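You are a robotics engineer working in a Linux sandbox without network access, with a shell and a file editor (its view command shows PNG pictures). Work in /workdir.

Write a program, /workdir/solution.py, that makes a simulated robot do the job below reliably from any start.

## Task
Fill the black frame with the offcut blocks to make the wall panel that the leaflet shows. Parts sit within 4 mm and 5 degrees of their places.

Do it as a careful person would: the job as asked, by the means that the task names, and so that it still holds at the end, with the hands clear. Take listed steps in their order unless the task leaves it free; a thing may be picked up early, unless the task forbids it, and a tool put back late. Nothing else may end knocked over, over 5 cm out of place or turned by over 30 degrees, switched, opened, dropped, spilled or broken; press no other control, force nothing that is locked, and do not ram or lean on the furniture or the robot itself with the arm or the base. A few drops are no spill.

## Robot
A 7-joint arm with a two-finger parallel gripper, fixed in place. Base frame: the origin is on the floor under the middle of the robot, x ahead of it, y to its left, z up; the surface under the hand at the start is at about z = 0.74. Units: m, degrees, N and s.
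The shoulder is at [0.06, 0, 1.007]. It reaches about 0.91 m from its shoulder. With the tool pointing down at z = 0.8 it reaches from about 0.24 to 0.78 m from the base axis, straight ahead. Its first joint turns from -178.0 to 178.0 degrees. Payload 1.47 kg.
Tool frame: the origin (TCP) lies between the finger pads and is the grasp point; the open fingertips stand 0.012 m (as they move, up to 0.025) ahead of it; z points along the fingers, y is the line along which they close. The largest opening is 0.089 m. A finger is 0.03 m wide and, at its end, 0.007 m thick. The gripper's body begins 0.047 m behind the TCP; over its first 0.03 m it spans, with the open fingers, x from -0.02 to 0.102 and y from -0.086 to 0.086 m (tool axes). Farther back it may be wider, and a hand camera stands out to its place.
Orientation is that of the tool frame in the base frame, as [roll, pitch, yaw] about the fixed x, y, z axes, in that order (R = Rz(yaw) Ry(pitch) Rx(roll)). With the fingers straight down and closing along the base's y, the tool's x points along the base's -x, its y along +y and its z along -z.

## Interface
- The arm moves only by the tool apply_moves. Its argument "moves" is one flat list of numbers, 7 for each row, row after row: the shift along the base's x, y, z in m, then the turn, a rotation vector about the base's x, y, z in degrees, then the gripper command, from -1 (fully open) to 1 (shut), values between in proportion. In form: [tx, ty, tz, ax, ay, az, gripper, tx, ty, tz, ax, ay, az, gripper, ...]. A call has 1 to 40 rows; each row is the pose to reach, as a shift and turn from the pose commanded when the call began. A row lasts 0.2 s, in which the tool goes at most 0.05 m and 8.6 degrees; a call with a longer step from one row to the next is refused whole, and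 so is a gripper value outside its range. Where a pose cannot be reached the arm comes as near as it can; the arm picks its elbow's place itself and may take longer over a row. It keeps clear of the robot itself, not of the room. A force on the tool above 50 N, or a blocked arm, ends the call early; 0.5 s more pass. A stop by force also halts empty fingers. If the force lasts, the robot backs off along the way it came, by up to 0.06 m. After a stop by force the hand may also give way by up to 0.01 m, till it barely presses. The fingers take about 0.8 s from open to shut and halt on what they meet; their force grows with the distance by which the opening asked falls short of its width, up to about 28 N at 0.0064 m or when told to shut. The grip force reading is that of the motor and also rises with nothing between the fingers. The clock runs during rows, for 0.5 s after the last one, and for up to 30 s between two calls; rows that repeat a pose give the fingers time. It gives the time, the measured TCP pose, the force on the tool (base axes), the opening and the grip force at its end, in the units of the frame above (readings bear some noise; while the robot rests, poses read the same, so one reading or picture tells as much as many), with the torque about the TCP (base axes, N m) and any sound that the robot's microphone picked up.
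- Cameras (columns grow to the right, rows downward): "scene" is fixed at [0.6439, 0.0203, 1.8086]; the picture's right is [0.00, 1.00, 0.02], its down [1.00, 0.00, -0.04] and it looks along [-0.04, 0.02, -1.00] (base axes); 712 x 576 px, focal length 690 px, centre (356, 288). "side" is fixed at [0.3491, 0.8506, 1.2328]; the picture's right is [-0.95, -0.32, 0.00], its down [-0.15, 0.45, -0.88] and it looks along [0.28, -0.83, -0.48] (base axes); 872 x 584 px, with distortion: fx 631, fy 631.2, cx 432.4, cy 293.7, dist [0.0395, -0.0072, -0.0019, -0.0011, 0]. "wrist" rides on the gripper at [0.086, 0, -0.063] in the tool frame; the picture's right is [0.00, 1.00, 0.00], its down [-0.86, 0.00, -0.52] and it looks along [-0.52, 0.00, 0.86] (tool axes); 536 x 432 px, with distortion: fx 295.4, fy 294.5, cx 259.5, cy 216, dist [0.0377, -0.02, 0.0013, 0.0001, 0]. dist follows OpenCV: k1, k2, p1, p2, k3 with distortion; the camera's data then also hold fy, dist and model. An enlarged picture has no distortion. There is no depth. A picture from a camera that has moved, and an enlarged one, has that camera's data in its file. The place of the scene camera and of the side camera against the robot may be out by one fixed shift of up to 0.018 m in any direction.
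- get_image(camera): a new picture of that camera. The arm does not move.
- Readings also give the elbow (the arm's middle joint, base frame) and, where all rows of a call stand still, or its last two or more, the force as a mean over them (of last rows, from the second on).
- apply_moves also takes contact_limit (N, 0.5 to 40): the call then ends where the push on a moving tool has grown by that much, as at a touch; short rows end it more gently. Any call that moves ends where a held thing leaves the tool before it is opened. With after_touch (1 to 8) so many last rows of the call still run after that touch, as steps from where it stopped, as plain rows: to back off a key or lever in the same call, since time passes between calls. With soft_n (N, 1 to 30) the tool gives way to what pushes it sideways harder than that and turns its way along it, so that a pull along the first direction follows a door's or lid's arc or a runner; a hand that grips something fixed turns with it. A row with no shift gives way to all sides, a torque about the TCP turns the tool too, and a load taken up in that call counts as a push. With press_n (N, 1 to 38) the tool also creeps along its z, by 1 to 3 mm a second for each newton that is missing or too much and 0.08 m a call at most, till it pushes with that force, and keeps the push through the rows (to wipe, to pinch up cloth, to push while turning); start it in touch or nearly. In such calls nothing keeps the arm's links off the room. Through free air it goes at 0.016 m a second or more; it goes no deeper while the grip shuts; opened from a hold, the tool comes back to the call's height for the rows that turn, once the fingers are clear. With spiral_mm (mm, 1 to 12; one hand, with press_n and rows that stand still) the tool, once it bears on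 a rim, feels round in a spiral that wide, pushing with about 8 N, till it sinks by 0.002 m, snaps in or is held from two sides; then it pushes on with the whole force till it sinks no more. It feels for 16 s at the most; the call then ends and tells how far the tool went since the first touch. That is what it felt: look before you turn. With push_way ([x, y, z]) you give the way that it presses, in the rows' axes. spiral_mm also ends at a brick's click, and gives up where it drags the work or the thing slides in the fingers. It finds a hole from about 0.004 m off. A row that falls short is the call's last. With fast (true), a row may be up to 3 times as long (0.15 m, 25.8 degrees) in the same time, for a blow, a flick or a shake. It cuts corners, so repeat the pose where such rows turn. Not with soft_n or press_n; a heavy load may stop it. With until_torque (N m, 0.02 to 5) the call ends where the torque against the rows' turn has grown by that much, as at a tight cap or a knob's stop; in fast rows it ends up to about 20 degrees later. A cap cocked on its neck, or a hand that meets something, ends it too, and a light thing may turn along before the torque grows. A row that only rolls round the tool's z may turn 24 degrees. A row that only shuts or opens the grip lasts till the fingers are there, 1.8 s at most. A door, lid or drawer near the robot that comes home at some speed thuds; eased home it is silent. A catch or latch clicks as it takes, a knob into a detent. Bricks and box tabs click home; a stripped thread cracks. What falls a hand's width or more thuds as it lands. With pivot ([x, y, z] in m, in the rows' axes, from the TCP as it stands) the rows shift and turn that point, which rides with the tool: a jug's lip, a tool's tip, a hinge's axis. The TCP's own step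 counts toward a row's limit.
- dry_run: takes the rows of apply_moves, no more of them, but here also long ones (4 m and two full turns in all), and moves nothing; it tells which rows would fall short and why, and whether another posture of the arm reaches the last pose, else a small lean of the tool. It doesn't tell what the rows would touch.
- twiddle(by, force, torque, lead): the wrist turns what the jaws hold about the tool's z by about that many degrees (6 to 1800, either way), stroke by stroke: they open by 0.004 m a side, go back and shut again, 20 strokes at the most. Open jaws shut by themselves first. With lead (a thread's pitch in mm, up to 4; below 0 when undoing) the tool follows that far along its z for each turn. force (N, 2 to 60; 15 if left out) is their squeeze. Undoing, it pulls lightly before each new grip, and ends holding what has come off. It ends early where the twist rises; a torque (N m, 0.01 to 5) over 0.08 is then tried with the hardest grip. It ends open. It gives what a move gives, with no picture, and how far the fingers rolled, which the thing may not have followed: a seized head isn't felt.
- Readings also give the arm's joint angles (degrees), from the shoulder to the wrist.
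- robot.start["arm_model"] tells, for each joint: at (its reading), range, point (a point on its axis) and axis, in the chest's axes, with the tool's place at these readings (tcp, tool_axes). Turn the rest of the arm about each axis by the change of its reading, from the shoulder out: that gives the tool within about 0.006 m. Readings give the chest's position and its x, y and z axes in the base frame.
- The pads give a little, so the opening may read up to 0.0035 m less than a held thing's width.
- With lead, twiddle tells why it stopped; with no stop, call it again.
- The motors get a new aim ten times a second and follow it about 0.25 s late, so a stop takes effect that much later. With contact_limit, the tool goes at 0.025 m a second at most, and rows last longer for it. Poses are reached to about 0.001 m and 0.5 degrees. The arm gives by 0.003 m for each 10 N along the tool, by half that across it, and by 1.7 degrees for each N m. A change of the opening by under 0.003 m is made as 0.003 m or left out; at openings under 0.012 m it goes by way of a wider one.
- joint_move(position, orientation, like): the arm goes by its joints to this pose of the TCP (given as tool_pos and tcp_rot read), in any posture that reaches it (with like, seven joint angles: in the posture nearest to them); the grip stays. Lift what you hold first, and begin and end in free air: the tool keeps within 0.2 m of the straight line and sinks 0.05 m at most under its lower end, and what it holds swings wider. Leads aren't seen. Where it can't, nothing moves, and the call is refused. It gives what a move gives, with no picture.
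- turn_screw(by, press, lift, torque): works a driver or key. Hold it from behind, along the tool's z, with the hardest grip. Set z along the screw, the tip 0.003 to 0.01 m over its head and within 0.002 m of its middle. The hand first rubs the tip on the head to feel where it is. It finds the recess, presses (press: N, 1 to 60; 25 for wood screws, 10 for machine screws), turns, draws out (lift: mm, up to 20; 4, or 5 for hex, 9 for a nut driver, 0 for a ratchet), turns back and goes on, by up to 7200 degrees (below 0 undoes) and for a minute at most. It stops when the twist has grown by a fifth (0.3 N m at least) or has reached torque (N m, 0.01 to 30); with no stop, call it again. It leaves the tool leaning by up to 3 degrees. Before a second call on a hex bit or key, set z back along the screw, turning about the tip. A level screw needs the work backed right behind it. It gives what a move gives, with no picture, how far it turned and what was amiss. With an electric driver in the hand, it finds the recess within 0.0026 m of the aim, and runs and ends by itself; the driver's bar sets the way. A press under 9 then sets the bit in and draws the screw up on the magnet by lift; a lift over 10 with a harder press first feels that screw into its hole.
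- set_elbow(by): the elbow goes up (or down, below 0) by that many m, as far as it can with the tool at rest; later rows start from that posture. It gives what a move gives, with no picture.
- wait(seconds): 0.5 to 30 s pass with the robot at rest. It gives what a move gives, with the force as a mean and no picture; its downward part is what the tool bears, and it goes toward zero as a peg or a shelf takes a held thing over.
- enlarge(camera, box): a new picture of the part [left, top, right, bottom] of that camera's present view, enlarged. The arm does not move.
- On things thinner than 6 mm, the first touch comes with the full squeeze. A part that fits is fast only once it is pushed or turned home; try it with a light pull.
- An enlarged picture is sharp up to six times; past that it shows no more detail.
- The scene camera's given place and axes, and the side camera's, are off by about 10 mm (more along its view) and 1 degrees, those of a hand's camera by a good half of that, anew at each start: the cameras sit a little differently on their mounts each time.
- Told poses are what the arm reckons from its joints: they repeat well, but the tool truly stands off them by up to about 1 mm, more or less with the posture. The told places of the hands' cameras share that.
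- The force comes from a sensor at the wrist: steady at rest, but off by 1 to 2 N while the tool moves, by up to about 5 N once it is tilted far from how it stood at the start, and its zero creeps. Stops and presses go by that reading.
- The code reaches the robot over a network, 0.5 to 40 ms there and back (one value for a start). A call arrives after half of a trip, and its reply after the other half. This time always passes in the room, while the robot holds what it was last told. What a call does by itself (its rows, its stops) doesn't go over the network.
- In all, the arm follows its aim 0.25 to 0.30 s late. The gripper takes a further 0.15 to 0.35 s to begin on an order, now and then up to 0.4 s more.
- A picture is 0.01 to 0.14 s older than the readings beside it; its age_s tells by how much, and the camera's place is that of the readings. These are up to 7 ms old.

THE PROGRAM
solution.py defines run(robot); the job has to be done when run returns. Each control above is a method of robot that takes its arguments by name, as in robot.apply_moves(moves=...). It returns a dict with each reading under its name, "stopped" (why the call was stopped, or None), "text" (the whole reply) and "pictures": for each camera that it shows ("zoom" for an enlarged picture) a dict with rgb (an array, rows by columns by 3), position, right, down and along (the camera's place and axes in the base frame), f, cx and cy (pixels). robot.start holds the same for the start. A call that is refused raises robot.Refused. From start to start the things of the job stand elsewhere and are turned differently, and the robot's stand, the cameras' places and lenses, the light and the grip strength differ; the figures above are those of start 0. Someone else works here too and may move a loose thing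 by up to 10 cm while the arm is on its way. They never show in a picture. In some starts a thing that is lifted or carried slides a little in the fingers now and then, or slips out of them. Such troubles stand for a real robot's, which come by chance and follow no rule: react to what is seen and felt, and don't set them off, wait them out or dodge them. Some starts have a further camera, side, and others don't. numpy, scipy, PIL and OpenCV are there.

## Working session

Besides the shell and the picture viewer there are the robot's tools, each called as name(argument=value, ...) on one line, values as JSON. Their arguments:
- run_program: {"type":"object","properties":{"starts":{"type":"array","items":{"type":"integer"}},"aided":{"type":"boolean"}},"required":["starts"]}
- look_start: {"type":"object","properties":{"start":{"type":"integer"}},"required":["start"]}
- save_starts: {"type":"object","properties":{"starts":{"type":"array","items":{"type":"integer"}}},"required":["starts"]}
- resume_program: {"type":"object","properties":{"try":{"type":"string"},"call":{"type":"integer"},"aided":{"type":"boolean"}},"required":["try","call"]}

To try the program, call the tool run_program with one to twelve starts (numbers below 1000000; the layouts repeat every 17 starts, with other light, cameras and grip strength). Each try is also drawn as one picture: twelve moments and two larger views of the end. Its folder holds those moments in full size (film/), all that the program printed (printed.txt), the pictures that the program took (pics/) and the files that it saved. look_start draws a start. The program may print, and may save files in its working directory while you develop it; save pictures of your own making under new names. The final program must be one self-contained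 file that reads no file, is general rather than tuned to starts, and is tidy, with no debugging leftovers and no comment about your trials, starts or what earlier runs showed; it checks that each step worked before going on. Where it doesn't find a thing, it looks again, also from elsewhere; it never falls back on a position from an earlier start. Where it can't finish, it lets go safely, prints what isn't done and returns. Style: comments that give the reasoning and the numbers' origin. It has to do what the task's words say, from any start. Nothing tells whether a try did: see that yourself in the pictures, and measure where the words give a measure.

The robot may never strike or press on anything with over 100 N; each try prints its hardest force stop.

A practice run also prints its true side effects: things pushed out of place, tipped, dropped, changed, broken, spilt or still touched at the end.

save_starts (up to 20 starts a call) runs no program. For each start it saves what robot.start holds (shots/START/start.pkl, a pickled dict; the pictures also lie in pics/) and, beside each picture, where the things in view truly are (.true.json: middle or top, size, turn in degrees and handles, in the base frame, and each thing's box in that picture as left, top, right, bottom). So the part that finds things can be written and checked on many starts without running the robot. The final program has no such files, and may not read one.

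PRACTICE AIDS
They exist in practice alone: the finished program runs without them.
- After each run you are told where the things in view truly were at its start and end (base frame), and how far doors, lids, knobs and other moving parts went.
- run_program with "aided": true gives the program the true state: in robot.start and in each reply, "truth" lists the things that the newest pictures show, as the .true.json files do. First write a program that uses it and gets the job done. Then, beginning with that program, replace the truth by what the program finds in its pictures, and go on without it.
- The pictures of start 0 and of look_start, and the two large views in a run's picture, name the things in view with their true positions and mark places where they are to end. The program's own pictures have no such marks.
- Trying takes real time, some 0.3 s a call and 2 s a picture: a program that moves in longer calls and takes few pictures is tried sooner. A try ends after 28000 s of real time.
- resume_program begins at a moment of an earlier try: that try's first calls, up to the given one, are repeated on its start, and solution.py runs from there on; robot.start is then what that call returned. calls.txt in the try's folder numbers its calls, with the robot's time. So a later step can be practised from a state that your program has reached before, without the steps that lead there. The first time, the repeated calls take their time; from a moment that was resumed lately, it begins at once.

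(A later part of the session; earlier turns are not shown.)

```bash
cd /workdir; cat parts/30_view.py parts/40_frame.py parts/42_leaflet.py
```

```text
# ------------------------------------------------------------------ pictures and edges

# Tones are brightness, red against green and yellow against blue, of the logarithms of the colours:
# so contrasts are the same in sun and shade.  Hue changes only where one material ends, while
# brightness also changes at shadows and grain, so hue counts for more.
TONES = np.array([[0.15, 0.15, 0.15], [1, -1, 0], [0.5, 0.5, -1]], np.float32).T
FIXED = 1e-6   # the spread of an unknown that is not to change
INNER = 0.15   # the weight of an edge that lies inside a block's outline
MOUNT_SPREAD = (0.008, 0.008, 0.012, 0.01, 0.01, 0.01)   # m and rad, as the robot's description says


def unclipped(light):
    """The tones of a colour, with the brightness given back that the camera takes from highlights.

    Its response flattens from about 200 on: sunlit maple reads 255 where it should read 350.
    """
    level = light.mean()
    return np.log(light * (1 + max(level - 200, 0) ** 2 / 40 / level)) @ TONES


def edge_field(tones):
    """An image's edges, faint or strong alike, as complex numbers with twice the angle of their normal."""
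    slope = (cv2.Sobel(tones, cv2.CV_32F, 1, 0) + 1j * cv2.Sobel(tones, cv2.CV_32F, 0, 1)) / 8
    field = (slope ** 2).sum(axis=2)
    return field / (np.abs(field) + 0.02 ** 2)   # 0.02 a pixel is clear of the grain


def four_sides(sides):
    """The score of a rectangle from those of its sides; the weakest counts most."""
    return 0.6 * np.min(sides, axis=0) + 0.1 * np.sum(sides, axis=0)


class Mount:
    """How the hand camera truly sits, against its told place."""

    def __init__(self):
        self.error, self.T = np.zeros(6), np.eye(4)

    def correct(self, step):
        self.error = self.error + step
        self.T = nudged(np.eye(4), self.error)


def camera_pose(picture):
    axes = np.column_stack([picture["right"], picture["down"], picture["along"]])
    return pose(picture["position"], Rotation.from_matrix(axes).as_matrix())


class Camera:
    """The hand camera.  The fixed cameras are too far off, and too badly placed, for this work."""

    def __init__(self, robot, arm):
        picture = robot.start["pictures"]["wrist"]
        self.robot, self.arm, self.mount = robot, arm, Mount()
        self.size = np.array(picture["rgb"].shape[1::-1])
        self.on_tool = np.linalg.inv(arm.T) @ camera_pose(picture)

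    def take(self, held=None, low=0, high=np.inf):
        """A view, or its part between two corners.  Enlarged pictures come free of distortion."""
        box = [int(x) for corner in (low, high) for x in np.clip(corner, 0, self.size)]
        picture = self.robot.enlarge(camera="wrist", box=box)["pictures"]["zoom"]
        return View(picture, self.mount, self.arm.T, self.arm.width, held)

    def aimed(self, eye, target):
        """The tool pose that looks from the eye at the target, which then stands clear above the fingers."""
        along = unit(np.subtract(target, eye))
        right = unit(np.cross(UP, along))
        axes = np.column_stack([right, np.cross(along, right), along]) @ turn((-np.radians(6), 0, 0))
        return pose(eye, axes) @ np.linalg.inv(self.on_tool)


class View:
    """One picture of the hand camera, free of distortion, with the place it was taken from."""

    def __init__(self, picture, mount, tool, opening, held=None):
        self.rgb, self.mount, self.tool = picture["rgb"], mount, tool
        self.told, self.f = camera_pose(picture), picture["f"]
        self.middle = np.array([picture["cx"], picture["cy"]]) - 0.5   # OpenCV counts from a pixel's middle
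        self.fingers = [box.carried_by(tool) for box in finger_boxes(opening)]
        self.held = [] if held is None else [held.carried_by(tool)]
        self.light = self.rgb.astype(np.float32) + 12   # the offset keeps the grain of dark parts small
        self.tones = np.log(self.light) @ TONES
        self.free = self.clear()

    @property
    def camera(self):
        return self.told @ self.mount.T

    @property
    def eye(self):
        return self.camera[:3, 3]

    def project(self, points):
        local = to_local(self.camera, points)
        return (local[..., :2] / np.maximum(local[..., 2:], 1e-3) * self.f + self.middle).astype(np.float32)

    def sees(self, point):
        column, row = self.project(point)
        return 0 <= row < self.free.shape[0] and 0 <= column < self.free.shape[1] and self.free[int(row), int(column)] > 0

    def sample(self, image, points):
        """Values of an image of this view at points in space; zero outside it."""
        pixels = self.project(points)
        flat = pixels.reshape(-1, 2)
        flat = np.pad(flat, ((0, -len(flat) % 1024 or 1024), (0, 0))).reshape(-1, 1024, 2)   # remap wants an image
        values = cv2.remap(image, flat, None, cv2.INTER_LINEAR).reshape((-1,) + image.shape[2:])
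        return values[:pixels.size // 2].reshape(pixels.shape[:-1] + image.shape[2:])

    def clear(self, also=()):
        """Image that is 1 where neither the fingers nor the given boxes are in the way."""
        mask = np.zeros(self.rgb.shape[:2], np.float32)
        mask[3:-3, 3:-3] = 1
        for box in self.fingers + list(also):
            corners = Box(box.T, box.size + 0.006).corners()
            if to_local(self.camera, corners)[:, 2].min() > 0:
                cv2.fillConvexPoly(mask, cv2.convexHull(self.project(corners).clip(-3e4, 3e4).astype(np.int32)), 0)
        return mask


class Ground:
    """A level grid over a part of the table, to lay the views over each other as seen from above."""

    def __init__(self, low, high, step):
        self.low, self.step = np.array(low[:2], float), step
        self.x, self.y = np.meshgrid(*(np.arange(a, b, step) for a, b in zip(low[:2], high[:2])))

    def points(self, z):
        return np.dstack([self.x, self.y, np.full_like(self.x, z)])

    def layers(self, views, z, known=()):
        """For each view its tones on the level z, and where it shows them clear of known things."""
        points = self.points(z)
        for view in views:
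            seen = view.sample(view.clear([*view.held, *known]), points) > 0.99
            if seen.any():
                pixel = (view.eye[2] - z) / view.f
                yield view.sample(cv2.GaussianBlur(view.tones, (0, 0), 0.5 * self.step / pixel), points), seen

    def edges(self, views, z, known=()):
        """Edges that lie on the level z.  Others fall on a different spot in each view, and fade in the mean."""
        total, count = np.zeros(self.x.shape, np.complex64), np.zeros(self.x.shape, np.float32)
        for tones, seen in self.layers(views, z, known):
            seen = ndimage.binary_erosion(seen, iterations=2)
            total += seen * edge_field(tones)
            count += seen
        return total / (count + 0.3)

    def rectangles(self, field, sizes, least, turns=45):
        """Where rectangles of these sizes have edges on all four sides: (score, size, xy, yaw)."""
        rows, columns = field.shape
        side = int(np.hypot(rows, columns)) + 2
        best = np.zeros((len(sizes), rows, columns), np.float32)
        yaws = np.zeros_like(best)
        for yaw in np.arange(turns) * np.pi / turns:
            to_turned = cv2.getRotationMatrix2D((columns / 2, rows / 2), np.degrees(yaw), 1)
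            to_turned[:, 2] += (side - columns) / 2, (side - rows) / 2
            ends = cv2.warpAffine((field * np.exp(-2j * yaw)).real.astype(np.float32), to_turned, (side, side))
            for k, size in enumerate(sizes):
                length, width = np.array(size) / self.step
                along = cv2.blur(-ends, (int(length * 0.45) * 2 + 1, 1))
                across = cv2.blur(ends, (1, int(width * 0.4) * 2 + 1))
                sides = [np.roll(along, s * round(width / 2), 0) for s in (-1, 1)]
                sides += [np.roll(across, s * round(length / 2), 1) for s in (-1, 1)]
                score = cv2.warpAffine(four_sides(sides), to_turned, (columns, rows),
                                       flags=cv2.INTER_LINEAR | cv2.WARP_INVERSE_MAP)
                yaws[k][score > best[k]] = yaw
                best[k] = np.maximum(best[k], score)
        peaks = (best > least) & (best == ndimage.maximum_filter(best, (1, 9, 9)))
        found = [(best[k, i, j], sizes[k], self.low + np.array([j, i]) * self.step, yaws[k, i, j])
                 for k, i, j in np.argwhere(peaks)]
        return sorted(found, key=lambda item: -item[0])


def box_edges(box, eye, bevel, spacing=0.008):
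    """Sample points on the edges of a bevelled box that can be seen from the eye.

    Gives points, directions and weights in the base frame.  The outline weighs most; of the edges
    inside it, each of the bevel's two borders may or may not show, depending on the light.
    """
    half, seen_from = box.size / 2, to_local(box.T, eye)
    points, ways, weights = [], [], []
    for k in range(3):
        i, j = (k + 1) % 3, (k + 2) % 3
        count = max(1, int((box.size[k] - 0.005) / spacing))
        spots = (np.arange(count) - (count - 1) / 2) * (box.size[k] - 0.005) / count
        for si, sj in itertools.product((-1, 1), repeat=2):
            over_i, over_j = si * seen_from[i] - half[i], sj * seen_from[j] - half[j]
            slope_shows = over_i + over_j + bevel > 0
            for face_shows, inset in ((over_i > 0, (0, bevel)), (over_j > 0, (bevel, 0))):
                if face_shows or slope_shows:
                    p = np.zeros((count, 3))
                    p[:, k], p[:, i], p[:, j] = spots, si * (half[i] - inset[0]), sj * (half[j] - inset[1])
                    points.append(p)
                    ways.append(np.tile(box.T[:3, k], (count, 1)))
                    weights.append(np.full(count, 1.0 if face_shows != slope_shows else INNER))
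    return to_world(box.T, np.vstack(points)), np.vstack(ways), np.concatenate(weights)


def rectangle(T, half, spacing):
    """Sample points round a rectangle in a pose's xy plane, with the directions along it and out of it."""
    points, ways, outward = [], [], []
    for axis, side in itertools.product((0, 1), (-1, 1)):
        way, out, count = T[:3, 1 - axis], side * T[:3, axis], int(2 * half[1 - axis] / spacing)
        spots = ((np.arange(count) + 0.5) / count * 2 - 1) * (half[1 - axis] - 0.002)
        points += list(T[:3, 3] + out * half[axis] + way * spots[:, None])
        ways += [way] * count
        outward += [out] * count
    return np.array(points), np.array(ways), np.array(outward)


class Edges:
    """Where the picture shows the expected edges: how far each lies off, along its normal, in m."""

    def __init__(self, view, box, samples, reach, others=(), outward=None):
        """With outward, an edge counts only as far as the tones change that way on leaving the box."""
        eye, (points, ways, weights) = view.eye, samples
        keep = view.sample(view.free, points) > 0.99
        for other in others:
            if keep.any() and other.may_hide(eye, box):
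                keep &= ~other.hides(eye, points, 0.001)
        self.view, self.points, ways, self.prior = view, points[keep], ways[keep], weights[keep]
        normals = unit(np.cross(self.points - eye, ways))
        self.normals = normals * np.sign(np.sum(normals * (self.points - box.centre), axis=1))[:, None]
        pixel = np.linalg.norm(self.points - eye, axis=1) / view.f
        self.noise = np.hypot(0.0002, 0.4 * pixel)   # 0.2 mm for the told pose and the model's shape
        self.offset = self.strength = np.zeros(len(self.points))
        if not keep.any():
            return
        span = max(1.3 * reach, 3 * np.median(pixel))
        across = np.linspace(-span, span, 41)
        strips = (self.points[:, None, None] + self.normals[:, None, None] * across[:, None, None]
                  + ways[:, None, None] * np.linspace(-0.003, 0.003, 7)[:, None])
        pixels = view.project(strips).clip(0, np.array(view.rgb.shape[1::-1], np.float32) - 1)
        profiles = cv2.remap(view.light, pixels.reshape(len(pixels), -1, 2), None, cv2.INTER_LINEAR)
        profiles = profiles.reshape(len(pixels), 41, 7, 3).mean(axis=2)
        # Divided, not logged: a logarithm would draw a blurred edge toward its darker side.
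        profiles = profiles / profiles.mean(axis=1, keepdims=True) @ TONES
        blur = max(1.5, 0.8 * np.median(pixel) / (span / 20))
        slope = ndimage.gaussian_filter1d(profiles, blur, axis=1, order=1, mode="nearest")
        slope = np.linalg.norm(slope, axis=2) if outward is None else np.maximum(slope @ outward, 0)
        slope *= 2.5 * np.hypot(blur, np.median(pixel) / (span / 20))   # now about the height of the step
        before, at, after = slope[:, :-2], slope[:, 1:-1], slope[:, 2:]
        merit = np.sqrt(at) * ((at >= before) & (at > after)) * np.exp(-0.5 * (across[1:-1] / reach) ** 2)
        pick = np.arange(len(merit)), merit.argmax(axis=1)
        before, at, after = before[pick], at[pick], after[pick]
        between = 0.5 * (before - after) / np.minimum(before - 2 * at + after, -1e-9)
        self.offset = across[1:-1][pick[1]] + between.clip(-0.5, 0.5) * span / 20
        self.strength = (merit[pick] > 0) * at ** 2 / (at ** 2 + 0.05 ** 2)   # a step of 0.05 is a faint edge

    def by_motion(self, T):
        """How each edge shifts when a thing at T moves along and about its own axes."""
        normals = self.normals @ T[:3, :3]
        return np.hstack([normals, np.cross(to_local(T, self.points), normals)])

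    def hits(self, tolerance):
        """How well each expected edge is borne out, from 0 to 1."""
        return self.strength * np.exp(-0.5 * (self.offset / np.hypot(tolerance, self.noise)) ** 2)


def robust_step(edges, jacobians, reach, spread, now):
    """The change of the unknowns that lays most edges on their places.

    The unknowns stand at 'now' and are expected within 'spread' of zero.  Edges that
    disagree with the rest (shadows, neighbours, grain) lose their weight round by round.
    """
    J = np.vstack(jacobians)
    offset, noise = (np.concatenate([getattr(e, name) for e in edges]) for name in ("offset", "noise"))
    noise = np.hypot(noise, reach / 4)
    base = np.concatenate([e.prior * e.strength for e in edges]) / noise ** 2 / 4   # neighbours err alike
    stiffness = 1 / np.asarray(spread, float) ** 2
    weight = base
    for _ in range(6):
        information = J.T @ (J * weight[:, None]) + np.diag(stiffness)
        step = np.linalg.solve(information, J.T @ (weight * offset) - stiffness * now)
        weight = base / (1 + ((offset - J @ step) / noise) ** 2) ** 2
    return step, np.sqrt(np.diag(np.linalg.inv(information)))


def agreement(edges, tolerance):
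    """The share of the expected edges that the pictures show; low as well where few are in sight."""
    return sum(e.prior @ e.hits(tolerance) for e in edges) / max(sum(e.prior.sum() for e in edges), 10)


def fit(views, things, spreads, reaches, others=(), calibrate=False):
    """Lay things on their edges in the views, looking less far for the edges round by round.

    Each thing has seven unknowns: three shifts, three turns and one measure of its size; its
    spread tells how far each may be off.  With calibrate, the camera's mount is found along with
    them.  Gives the things, and how sure each of their unknowns is.
    """
    mount, count = views[0].mount, len(things)
    spread = np.concatenate([*spreads, MOUNT_SPREAD if calibrate else [FIXED] * 6])
    total = np.r_[np.zeros(7 * count), mount.error * calibrate]
    for reach in reaches:
        edges, jacobians = [], []
        for k, thing in enumerate(things):
            for e in thing.edges(views, reach, [*others, *things[:k], *things[k + 1:]]):
                J = np.zeros((len(e.points), len(total)))
                J[:, 7 * k:7 * k + 7] = np.c_[e.by_motion(thing.T), thing.by_size(e)]
                J[:, -6:] = -e.by_motion(e.view.camera)
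                edges.append(e)
                jacobians.append(J)
        step, doubt = robust_step(edges, jacobians, reach, spread, total)
        total += step
        things = [thing.changed(step[7 * k:7 * k + 7]) for k, thing in enumerate(things)]
        mount.correct(step[-6:] * calibrate)
    return things, doubt[:-6].reshape(count, 7)


# ------------------------------------------------------------------ the frame

TO_GREEN = np.array([0.1, -1.0, -0.2])   # how the tones change from the black frame to the green mat
TO_WHITE = np.array([1.0, 0.0, 0.0])
BARE = np.array([0.55, 0.16, 0.06])      # the frame's floor against the mat, as Scene.colour measures it


def row_middle(row):
    return ((ROW_COUNT - 1) / 2 - row) * PITCH


class Frame(Box):
    """The black frame, without its hanger.  Its size is its outline as the pictures show it."""

    LYING = (0.02, 0.02, FIXED, FIXED, FIXED, 0.1, FIXED)
    NUDGED = (0.001, 0.002, 0.001, FIXED, FIXED, 0.01, FIXED)   # the arm's told pose is good to 1 mm
    SHADED = LYING[:6] + (0.001,)   # the shade at its foot may make it look a little larger

    def edges(self, views, reach, others):
        return self.outline(views, reach, others) + self.feet(views, reach, others)

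    def outline(self, views, reach, others):
        """The outer edges against the mat, which show from afar."""
        found = []
        for view in views:
            points, ways, weights = box_edges(self, view.eye, 0.0005, 0.010)
            keep = (weights == 1) & (np.abs(to_local(self.T, points)[:, 0]) > 0.025)   # clear of the hanger
            samples = points[keep], ways[keep], weights[keep]
            found.append(Edges(view, self, samples, reach, [*others, *view.held], TO_GREEN))
        return found

    def feet(self, views, reach, others):
        """Where the dark faces of ribs and rim meet the lighter floor, which shows only from close by."""
        found, floor = [], FRAME_SIZE[2] / 2 - DEPTH
        for view, row in itertools.product([v for v in views if v.eye[2] < TABLE + 0.23], range(ROW_COUNT)):
            channel = Box(nudged(self.T, (0, row_middle(row), floor, 0, 0, 0)), (INSIDE[0], CHANNEL, 0))
            points, ways, outward = rectangle(channel.T, channel.size / 2 - 0.0005, 0.012)   # the shade reaches 0.5 mm out
            keep = np.sum(outward * (points - view.eye), axis=1) > 0.03   # enough of the face shows
            for other in near(channel, others):
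                keep &= other.distance(points) > 0.002
            samples = points[keep], ways[keep], np.ones(keep.sum())
            found.append(Edges(view, channel, samples, reach, [*others, *view.held], -TO_WHITE))
        return found

    def by_size(self, edges):
        outer = np.any(np.abs(to_local(self.T, edges.points)[:, :2]) > INSIDE / 2 + 0.005, axis=1)
        return np.abs(edges.normals @ self.T[:3, :2]).sum(axis=1) * outer

    def changed(self, step):
        return Frame(nudged(self.T, step[:6]), self.size + np.array([2, 2, 0]) * step[6])


def search_frame(views, low, high, others=()):
    """The frame within an area, either way round, or None."""
    ground = Ground(low, high, 0.004)
    field = ground.edges(views, TABLE + MAT + FRAME_SIZE[2] * 0.75)
    best, least = None, 0.06
    for score, _, xy, yaw in ground.rectangles(field, [FRAME_SIZE[:2]], 0.1, turns=120)[:6]:
        frame = Frame(level_pose((*xy, TABLE + MAT + FRAME_SIZE[2] / 2), yaw), FRAME_SIZE)
        (frame,), _ = fit(views, [frame], [Frame.LYING], (0.010, 0.007, 0.005, 0.003), others)
        edges = frame.outline(views, 0.008, others)
        score *= agreement(edges, 0.006)   # lenient: the mount may be unknown yet
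        note("candidate", score, frame)
        if score > least:
            best, least = frame, score
    return best


def hanger_side(views, frame):
    """Above zero where the brass hanger is on the frame's +y side, below zero on its -y side."""
    spots = np.array([(x, 0.111 + y, -0.006) for x in (-0.010, -0.007, 0.007, 0.010) for y in (0.006, 0.009, 0.012)])
    yellow = []
    for side in (1, -1):
        values = []
        for view in views:
            tab, beside = (to_world(frame.T, (spots + (dx, 0, 0)) * (1, side, 1)) for dx in (0, 0.04))
            if view.sample(view.clear(view.held), np.vstack([tab, beside])).min() > 0.99:
                values.append(np.median(view.sample(view.tones, tab) - view.sample(view.tones, beside), axis=0)[1:].sum())
        yellow.append(np.median(values) if values else 0.0)
    return yellow[0] - yellow[1]


def find_mat(views, frame):
    """The mat: the smallest rectangle round the green area that the frame lies on."""
    ground = Ground(frame.centre - 0.6, frame.centre + 0.6, 0.004)
    layers = np.ma.array([np.ma.array(tones @ TO_GREEN, mask=~seen) for tones, seen in ground.layers(views, TABLE + MAT)])
    green = np.ma.median(layers, axis=0).filled(-1)
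    away = frame.distance(ground.points(frame.centre[2]))
    black, round_it = np.median(green[away < 0]), np.percentile(green[(away > 0) & (away < 0.05)], 75)
    mask = green > black + 0.45 * (round_it - black)
    labels = ndimage.label(mask | (away < 0.02))[0]
    mask = ndimage.binary_opening(mask & (labels == labels[away < 0][0]), iterations=2)
    xy, size, angle = cv2.minAreaRect(np.c_[ground.x[mask], ground.y[mask]].astype(np.float32))
    return Box(level_pose((*xy, TABLE + MAT / 2), np.radians(angle)), (*np.add(size, ground.step), MAT))


# ------------------------------------------------------------------ the leaflet

# Measured on the leaflet, from the middle of its drawing, x to the right and y up.
DRAWING = np.array([0.362, 0.258])            # outside of the black border
DRAWN_UNIT, DRAWN_PITCH = 0.0284, 0.0486
BOARD = box_between((-0.195, -0.145, -0.25), (0.237, 0.170, 0.006))   # 6 mm to spare, and its stand behind
WORD_END = 0.219                              # in the margin, THIN ends at 0.215 and THICK at 0.223


class Piece:
    """One block of the leaflet: its place, and the real block that is to fill it."""

    def __init__(self, row, first, units, thin, colour):
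        self.row, self.first, self.thin, self.colour = row, first, thin, colour
        self.length, self.block = units * UNIT, None
        self.size = self.length, WIDTH, THIN if thin else THICK
        self.x = (first + units / 2 - ROW_UNITS / 2) * UNIT      # in the frame's axes
        self.y = row_middle(row)

    def __str__(self):
        kind = "thin" if self.thin else "thick"
        return f"the {kind} {self.length * 1000:.0f} mm block of row {self.row + 1}, {self.first * UNIT * 1000:.0f} mm from the left"


def dark_quadrilaterals(view):
    """Outlines that may be the drawing's black border, clockwise, the largest first."""
    bright = cv2.GaussianBlur(view.rgb.max(axis=2).astype(np.float32), (0, 0), 0.7)
    found = []
    for share in (0.35, 0.5, 0.65):
        dark = (bright < share * ndimage.maximum_filter(bright, 15)).astype(np.uint8)
        for contour in cv2.findContours(dark, cv2.RETR_LIST, cv2.CHAIN_APPROX_NONE)[0]:
            area = cv2.contourArea(contour)
            if area > 0.02 * dark.size:
                corners = cv2.approxPolyDP(cv2.convexHull(contour), 0.1 * np.sqrt(area), True)
                if len(corners) == 4 and abs(cv2.contourArea(corners) / area - 1) < 0.1:
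                    found.append(corners[:, 0].astype(np.float32))
    return sorted(found, key=cv2.contourArea, reverse=True)


def fit_drawing(view, T):
    """Lay the drawing on the outside of its border: its pose, and the share of the border that shows."""
    for reach in (0.008, 0.005, 0.003, 0.002, 0.002):
        points, ways, _ = rectangle(T, DRAWING / 2, 0.012)
        edges = Edges(view, Box(T, (*DRAWING, 0)), (points, ways, np.ones(len(points))), reach, outward=TO_WHITE)
        T = nudged(T, robust_step([edges], [edges.by_motion(T)], reach, [0.05] * 3 + [0.2] * 3, 0)[0])
    return T, edges.hits(0.001).sum() / len(points)


def find_drawing(view):
    """The pose of the drawing, upright and on a board that stands on the table, or None."""
    lens = np.array([[view.f, 0, view.middle[0]], [0, view.f, view.middle[1]], [0, 0, 1]])
    model = np.array([(-1, 1, 0), (1, 1, 0), (1, -1, 0), (-1, -1, 0)]) * (*DRAWING, 0) / 2
    for corners in dark_quadrilaterals(view):
        solved = [cv2.solvePnP(model, np.roll(corners, k, axis=0), lens, None)[1:] for k in range(4)]
        T = max((view.camera @ pose(t.ravel(), turn(r.ravel())) for r, t in solved), key=lambda T: T[2, 1])
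        T, share = fit_drawing(view, T)
        if share > 0.7 and abs(to_world(T, (0, -DRAWING[1] / 2, 0))[2] - TABLE) < 0.035:
            return T
    return None


def read_drawing(view, T):
    """The pieces that the drawing shows, or none where it does not read as whole rows of blocks."""
    def tones(x, y):
        points = to_world(T, np.dstack(np.meshgrid(x, y, 0)))
        return view.sample(view.tones, points) if view.sample(view.free, points).min() > 0.99 else None

    pieces = []
    for row in range(ROW_COUNT):
        y = ((ROW_COUNT - 1) / 2 - row) * DRAWN_PITCH
        # Along the row at 20 samples a unit, above and below the printed length.
        x = (np.arange(20 * ROW_UNITS + 1) / 20 - ROW_UNITS / 2) * DRAWN_UNIT
        strip = tones(x, y + np.array([-17, -15, -13, -11, 11, 13, 15, 17]) / 1000)
        x = np.arange(0.187, 0.228, 0.0005)
        word = tones(x, y + np.linspace(-0.004, 0.004, 9))
        if strip is None or word is None:
            return []
        ink = word[..., 0].mean(axis=0)
        ink = (ink.max() - ink) / max(np.ptp(ink), 1e-6)
        thin = x[ink > 0.4].max() < WORD_END if (ink > 0.4).any() else True
        strip = strip.mean(axis=0)
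        change = np.linalg.norm(strip[3:] - strip[:-3], axis=1)
        joints = [k for k in range(1, ROW_UNITS) if change[20 * k - 5:20 * k + 3].max() > 0.12]
        for first, last in zip([0] + joints, joints + [ROW_UNITS]):
            colour = 0.85 * np.median(strip[20 * first + 5:20 * last - 4], axis=0)   # the print is bolder than the wood
            pieces.append(Piece(row, first, last - first, thin, colour))
    return pieces if all(np.isclose(piece.length, LENGTHS).any() for piece in pieces) else []
```

```bash
cd /workdir; cat dev/lib.py dev/r19.py dev/r37.py dev/ed.py dev/show.sh dev/f.sh; ls runs
```

```text
import glob,pickle,time,sys,re,json
sys.path.insert(0,'/workdir')
for _f in sorted(glob.glob('/workdir/parts/*.py')): exec(compile(open(_f).read(),_f,'exec'))
from dump import truth
np.set_printoptions(precision=3,suppress=True,linewidth=170)
def load(path):
    S,m=pickle.load(open(path,'rb')); mount=Mount(); V={}
    for tag,T,w,p in S: V.setdefault(tag,[]).append(View(p,mount,T,w))
    return V,mount
def datasets(): return [(int(re.search(r'start(\d+)',p).group(1)),p) for p in sorted(glob.glob('/workdir/runs/00[89]_start*/shots.pkl'))]
def draw(view,boxes,scale=1,col=(0,255,0)):
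    im=cv2.resize(view.rgb[:,:,::-1].copy(),None,fx=scale,fy=scale,interpolation=cv2.INTER_CUBIC)
    for b in boxes:
        p,w,k=box_edges(b,view.eye,0.0015,0.003)
        for u,kk in zip(view.project(p),k):
            if kk==1 and abs(u).max()<5000: cv2.circle(im,tuple(((u+.5)*scale).astype(int)),0,col,-1)
    return im
def tile(ims,cols,name='pics/sheet.png'):
    ims=list(ims)
    while len(ims)%cols: ims.append(ims[0]*0)
    cv2.imwrite(name,np.vstack([np.hstack(ims[k:k+cols]) for k in range(0,len(ims),cols)]))
def note(*a): pass
class Replay:
    def __init__(self,path):
        self.d=d=pickle.load(open(path+'/views.pkl','rb')); self.mount=Mount(); self.mount.correct(d['mount']); self.n=len(d['views'])
        self.pieces=[Piece(*p[:4],p[4]*(0.85 if int(path.split('/')[-1][:3])<18 else 1)) for p in d['pieces']]
    def view(self,i):
        s=self.d['views'][i]; T=s['told']; st=s['state']
        p=dict(rgb=cv2.imdecode(s['png'],1),position=T[:3,3],right=T[:3,0],down=T[:3,1],along=T[:3,2],f=s['f'],cx=s['middle'][0]+.5,cy=s['middle'][1]+.5)
        return View(p,self.mount,s['tool'],s['width'],Block(*st['held']) if st and st['held'] else None)
    def views(self,a,b): return [self.view(i) for i in range(a,b)]
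    def job(self,i):
        st=self.d['views'][i]['state']; j=Job.__new__(Job); j.pieces=self.pieces; j.strays=[]; j.tint=np.zeros(3); j.all_matched=False; j.held=st['held'] and Held(*st['held'])
        j.scene=Scene(Box(*st['mat']),Frame(*st['frame']),Box(st['board'],BOARD.size))
        for p,b in zip(j.pieces,st['blocks']): p.block=b and Block(*b)
        return j
def crop(v,b,others=(),reach=.0015,half=66,scale=3):
    c=v.project(b.centre); M=np.float32([[scale,0,(half-c[0])*scale],[0,scale,(half-c[1])*scale]])
    im=cv2.warpAffine(v.rgb[:,:,::-1],M,(int(2*half*scale),)*2,flags=cv2.INTER_CUBIC)
    im=(255*(im/255.)**.7).astype(np.uint8)
    e=b.edges([v],reach,others)[0]
    for p,q,k,h in zip(v.project(e.points),v.project(e.points+e.normals*e.offset[:,None]),e.prior,e.hits(.0008)):
        if k==1:
            cv2.circle(im,tuple(((p-c+half)*scale).astype(int)),2,(0,255,0) if h>.6 else (0,0,255),-1)
            cv2.line(im,tuple(((p-c+half)*scale).astype(int)),tuple(((q-c+half)*scale).astype(int)),(255,0,255))
    if hasattr(b,'rating'): cv2.putText(im,'%.2f'%b.rating([v],others),(5,20),0,.7,(0,255,255),2)
    return im
def overlay(v,things,others=(),reach=.0015,scale=2,gamma=.6):
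    im=cv2.resize(v.rgb[:,:,::-1].copy(),None,fx=scale,fy=scale,interpolation=cv2.INTER_CUBIC); im=(255*(im/255.)**gamma).astype(np.uint8)
    for b in things:
        for e in b.edges([v],reach,[o for o in others if o is not b]):
            for p,q,k,h in zip(v.project(e.points),v.project(e.points+e.normals*e.offset[:,None]*5),e.prior,e.hits(.0008)):
                if k==1:
                    a,c=(tuple(((u+.5)*scale).astype(int)) for u in (p,q))
                    cv2.line(im,a,c,(255,0,255)); cv2.circle(im,a,2,(0,255,0) if h>.6 else (0,0,255),-1)
    return im
def dry_job(R,i,start=0):
    j=R.job(i); st=pickle.load(open(f'/workdir/shots/{start%17}/start.pkl','rb'))
    class Rob: pass
    r=Rob(); r.start=st; j.arm=Arm(r); s=R.d['views'][i]; j.arm.T=s['tool']; j.arm.aim=s['tool'].copy(); j.arm.width=j.arm.opening=s['width']; j.camera=Camera.__new__(Camera); j.camera.mount=R.mount
    return j
exec(open('dev/r9.py').read().split("if __name__")[0])
def check(blocks,start):
    out=[]
    for n,t in truth(start%17).items():
        if 'block' not in n: continue
        b=min(blocks,key=lambda b:math.dist(b.centre,t['centre'])); d=math.dist(b.centre,t['centre'])*1e3
        dy=np.degrees(wrap(yaw_of(b.T)-np.radians(t['yaw']),np.pi)); dt=np.degrees(tilt_of(b.T))-t['tilt']
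        if t['tilt'] or d>3 or abs(dy)>3 or abs(dt)>3: out.append('%s d%.1f y%.0f t%.0f/%d'%(n[:-6],d,dy,dt,t['tilt']))
    return out
def note(t,*a):
    if t=="spot": print("    ",*a[:2],"%.2f"%a[2])
if __name__=="__main__":
  for a_ in sys.argv[1:]:
    run,*ks=a_.split(':'); R=Replay('runs/'+run); S=sweeps(run)
    for k in (map(int,ks) if ks else [0]):
        a,b,nx=S[k]; j=R.job(min(nx,R.n-1)); V=R.views(a,b); t=time.time()
        for p in j.pieces: p.block=None
        j.take_stock(V)
        print(run,k,'%.0fs'%(time.time()-t),len(j.blocks()),[str(p) for p in j.pieces if not p.block],'low',np.sort([b.rating(V,[o for o in j.blocks() if o is not b]) for b in j.blocks()])[:3],check(j.blocks(),int(run.split('start')[1])),flush=True)
exec(open('dev/lib.py').read())
R=Replay('runs/019_start34')
for a in (6,254,212):
    j=R.job(max(24,a+14)); V=R.views(a,a+14); p=j.pieces[7]; o=j.blocks(but=p); sc=j.scene
    print('mat',sc.mat.corners().min(0),sc.mat.corners().max(0),np.degrees(yaw_of(sc.mat.T)))
    for xy in ((.827,.272),(.835,.27)):
        for g in sc.free_guesses(V,np.array(xy),np.array(p.size),o):
            b,r=g.refit(V,o); s=sc.settled(b,o)
            print('  ',g.centre,'%.0f'%np.degrees(tilt_of(g.T)),'->',b.centre,'tilt %.0f yaw %.0f r %.2f clear %.1f'%(np.degrees(tilt_of(b.T)),np.degrees(yaw_of(b.T)),r,sc.clearance(b,o)*1e3),s is not b)
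print(truth(0).keys())
class Ed:
    def __init__(self,name):
        import glob; self.p=glob.glob('/workdir/parts/'+name+'*')[0]; self.s=open(self.p).read()
    def rep(self,a,b):
        assert self.s.count(a)==1,(a,self.s.count(a)); self.s=self.s.replace(a,b); return self
    def between(self,a,b,new):
        i=self.s.index(a); j=self.s.index(b,i) if b else len(self.s); self.s=self.s[:i]+new+self.s[j:]; return self
    def save(self): open(self.p,'w').write(self.s)
#!/bin/sh
# short digest of run logs
for d in "$@"; do echo "== $d"; grep -E " (room|stock|TROUBLE|STOP|CRASH|aside|again|end) |Error" $d/log.txt | sed -e 's/ mm from the left//g; s/ mm block of//g; s/ nnnnKKKKnnnKKKKnnnn//; s/mount \[[^]]*\]//; s/  */ /g' | cut -c1-${W:-200}; done
#!/bin/sh
awk -v a=$2 -v b=$3 '{v=substr($3,2)+0} v>=a&&v<=b' runs/$1/log.txt | sed -e 's/ mm from the left//g; s/ mm block of//g; s/  */ /g' | cut -d' ' -f3- | cut -c1-${W:-130}
002_start6
003_start0
004_start0
005_start0
006_start0
007_start1
008_start0
009_start10
009_start11
009_start13
009_start3
009_start4
009_start6
009_start7
009_start9
010_start8
011_start8
012_start17
012_start20
012_start21
012_start23
013_start17
014_start23
015_start26
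015_start27
015_start28
016_start18
016_start19
016_start27
016_start30
017_start22
017_start24
017_start44
018_start29
018_start31
018_start32
018_start33
018_start34
018_start61
019_start29
019_start34
```

```bash
cd /workdir; cat dev/r9.py | head -30; W=220 dev/show.sh runs/019_start29 runs/019_start34; cat dev/r24.py
```

```text
exec(open('dev/lib.py').read())
np.set_printoptions(precision=2)
def sweeps(run):
    log=open('runs/'+run+'/log.txt').read(); idx=[int(m) for m in re.findall(r' v(\d+) +stock ',log)]
    return [(i-(4 if k==0 else 0)-13,i-(4 if k==0 else 0)+1,i+1) for k,i in enumerate(idx)]
if __name__=='__main__':
  for run in sys.argv[1:]:
    R=Replay('runs/'+run); S=sweeps(run); pres=[];abse=[];dev=[];col=[]
    for a,b,nx in [S[0],S[1],S[len(S)//2],S[-1]]:
        V=R.views(a,b); j=R.job(min(nx,R.n-1)); F=j.scene.frame
        done=[p for p in j.pieces if j.is_done(p)]
        for p in done: p.block=Seated(p.block.T,p.block.size)
        for p in j.pieces:
            o=j.blocks(but=p)
            if p in done:
                q,r=p.block.refit(V,o,COARSE[2:]); pres.append(r); dev.append(np.r_[to_local(p.block.T,q.centre)[:2]*1e3,np.degrees(yaw_of(q.T)-yaw_of(p.block.T))])
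                if not p.thin or len(done)<19: pass
            elif a>10:
                g=lying(to_world(F.T,(p.x,p.y,0))[:2],yaw_of(F.T),top_of(j.scene.floor),p.length,THIN if p.thin else THICK,Seated); abse.append(g.refit(V,o,COARSE[2:])[1])
        if all(p.block for p in j.pieces):
            C=np.array([j.scene.colour(V,p.block,j.blocks()) for p in j.pieces]); P=np.array([p.colour for p in j.pieces]); D=np.linalg.norm((C-C.mean(0)+P.mean(0))[None]-P[:,None],axis=2)
            same=np.array([[p.length==q.length and p.thin==q.thin and p is not q for q in j.pieces] for p in j.pieces])
            col.append('%.2f/%.2f'%(np.diag(D).max(),min((D[i,k]**2+D[k,i]**2-D[i,i]**2-D[k,k]**2)**.5 for i,k in np.argwhere(same))))
    print(run,'present',np.sort(pres)[:5],np.median(pres).round(2),'absent',np.sort(abse)[::-1][:5],'dev max',np.abs(dev).max(0),'colour worst/swap margin',col)
== runs/019_start29
 118 70 v23 stock frame [510.32 -17.86 760. ] -89.92 [312.9 220.9 16. ] missing [] strays [] leaning []
 212 191 v33 TROUBLE the arm stopped on its way (TEST DROP)
 247 232 v47 stock frame [510.51 -18. 760. ] -89.93 [312.9 220.9 16. ] missing [] strays [] leaning []
 384 378 v63 TROUBLE the arm stopped on its way (TEST DROP)
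 416 419 v77 stock frame [510.37 -18.15 760. ] -89.92 [312.9 220.9 16. ] missing [] strays [] leaning []
 478 500 v86 aside 1.79 [355.32 296.14 761. ]
 525 561 v103 stock frame [510.64 -18.14 760. ] -89.89 [312.9 220.9 16. ] missing [] strays [] leaning []
 670 732 v122 TROUBLE the arm stopped on its way (TEST DROP)
 722 772 v136 stock frame [510.73 -18.49 760. ] -89.91 [312.9 220.9 16. ] missing ['the thick 48 row 4, 96'] strays [] leaning []
 722 772 v136 TROUBLE the thick 48 row 4, 96 is not to be seen
 791 842 v150 stock frame [510.72 -18.83 760. ] -89.89 [312.9 220.9 16. ] missing ['the thick 48 row 4, 96'] strays [] leaning []
 791 842 v150 TROUBLE the thick 48 row 4, 96 is not to be seen
 862 916 v164 stock frame [510.7 -18.63 760. ] -89.93 [312.9 220.9 16. ] missing ['the thick 48 row 4, 96'] strays [] leaning []
 862 916 v164 TROUBLE the thick 48 row 4, 96 is not to be seen
 932 987 v178 stock frame [510.75 -18.4 760. ] -89.89 [312.9 220.9 16. ] missing ['the thick 48 row 4, 96'] strays [] leaning []
 932 987 v178 TROUBLE the thick 48 row 4, 96 is not to be seen
 1007 1056 v192 stock frame [510.6 -18.82 760. ] -89.90 [312.9 220.9 16. ] missing ['the thick 48 row 4, 96'] strays [] leaning []
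 1007 1056 v192 TROUBLE the thick 48 row 4, 96 is not to be seen
 1085 1130 v206 stock frame [510.63 -18.49 760. ] -89.89 [312.9 220.9 16. ] missing ['the thick 48 row 4, 96'] strays [] leaning []
 1085 1130 v206 TROUBLE the thick 48 row 4, 96 is not to be seen
 1155 1201 v220 stock frame [510.84 -18.6 760. ] -89.89 [312.9 220.9 16. ] missing ['the thick 48 row 4, 96'] strays [] leaning []
 1155 1201 v220 TROUBLE the thick 48 row 4, 96 is not to be seen
 1167 1234 v220 end 17
== runs/019_start34
 141 67 v23 stock frame [660.68 30.44 760. ] -90.01 [313.45 221.45 16. ] missing [] strays [] leaning []
 189 141 v29 aside 0.90 [625.68 434.44 761. ]
 211 165 v31 again 
 337 293 v48 aside -0.096 [700.68 314.44 760.42]
 350 310 v49 TROUBLE the arm stopped on its way (TEST DROP)
 409 350 v63 stock frame [660.58 30.44 760. ] -90.03 [313.45 221.45 16. ] missing ['the thick 48 row 2, 240'] strays [] leaning []
 439 399 v66 aside -0.41 [685.68 254.44 760.53]
 450 415 v67 TROUBLE the arm stopped on its way (TEST DROP)
 533 457 v81 stock frame [660.49 30.42 760. ] -90.06 [313.45 221.45 16. ] missing ['the thick 48 row 2, 240', 'the thin 96 row 3, 192'] strays [] leaning []
 533 457 v81 TROUBLE the thin 96 row 3, 192 is not to be seen
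 639 526 v95 stock frame [660.63 30.4 760. ] -90.06 [313.45 221.45 16. ] missing [] strays [] leaning []
 682 594 v99 TROUBLE the arm stopped on its way (TEST DROP)
 741 634 v113 stock frame [660.44 30.53 760. ] -90.04 [313.45 221.45 16. ] missing [] strays [] leaning []
 781 702 v117 TROUBLE the arm stopped on its way (TEST DROP)
 838 745 v131 stock frame [660.59 30.34 760. ] -90.06 [313.45 221.45 16. ] missing ['the thick 48 row 2, 240'] strays [] leaning []
 887 821 v135 TROUBLE the arm stopped on its way (TEST DROP)
 955 864 v149 stock frame [660.78 30.37 760. ] -90.06 [313.45 221.45 16. ] missing [] strays [] leaning [(48, 37)]
 1078 991 v169 stock frame [660.62 30.48 760. ] -90.03 [313.45 221.45 16. ] missing [] strays [] leaning []
 1105 1036 v170 TROUBLE the arm stopped on its way (TEST DROP)
 1163 1078 v184 stock frame [660.73 30.36 760. ] -90.05 [313.45 221.45 16. ] missing ['the thick 48 row 2, 0', 'the thick 48 row 2, 240'] strays [] leaning []
 1163 1078 v184 TROUBLE the thick 48 row 2, 0 is not to be seen
 1231 1148 v198 stock frame [660.72 30.4 760. ] -90.07 [313.45 221.45 16. ] missing [] strays [] leaning []
 1281 1225 v204 aside 0.77 [ 730.68 -195.56 768. ]
 1330 1280 v211 TROUBLE the thick 48 row 2, 240 is no longer where it was
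 1390 1323 v225 stock frame [660.72 30.48 760. ] -90.04 [313.45 221.45 16. ] missing ['the thick 48 row 2, 240'] strays [] leaning []
 1390 1323 v225 TROUBLE the thick 48 row 2, 240 is not to be seen
 1459 1393 v239 stock frame [660.72 30.39 760. ] -90.07 [313.45 221.45 16. ] missing ['the thick 48 row 2, 240'] strays [] leaning []
 1459 1393 v239 TROUBLE the thick 48 row 2, 240 is not to be seen
 1531 1465 v253 stock frame [660.77 30.39 760. ] -90.09 [313.45 221.45 16. ] missing ['the thick 48 row 2, 240'] strays [] leaning []
 1531 1465 v253 TROUBLE the thick 48 row 2, 240 is not to be seen
 1600 1534 v267 stock frame [660.61 30.54 760. ] -90.06 [313.45 221.45 16. ] missing [] strays [] leaning []
 1619 1576 v268 TROUBLE the thick 48 row 2, 240 is no longer where it was
 1675 1620 v282 stock frame [660.72 30.44 760. ] -90.05 [313.45 221.45 16. ] missing [] strays [] leaning []
 1691 1656 v283 TROUBLE the thick 48 row 2, 240 is no longer where it was
 1750 1700 v297 stock frame [660.76 30.39 760. ] -90.06 [313.45 221.45 16. ] missing [] strays [] leaning []
 1768 1736 v298 TROUBLE the thick 48 row 2, 240 is no longer where it was
 1825 1780 v312 stock frame [660.6 30.53 760. ] -90.06 [313.45 221.45 16. ] missing [] strays [] leaning []
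 1841 1816 v313 TROUBLE the thick 48 row 2, 240 is no longer where it was
 1843 1820 v313 end 14
exec(open('dev/lib.py').read())
R=Replay('runs/'+sys.argv[1]); ims=[]
for i in map(int,sys.argv[2:]):
    im=R.view(i).rgb[:,:,::-1].copy(); im=cv2.resize(im,(480,int(480*im.shape[0]/im.shape[1]))); im=(255*(im/255.)**.7).astype(np.uint8); cv2.putText(im,str(i),(5,20),0,.7,(0,255,255),2); ims.append(im)
tile(ims,3)
```

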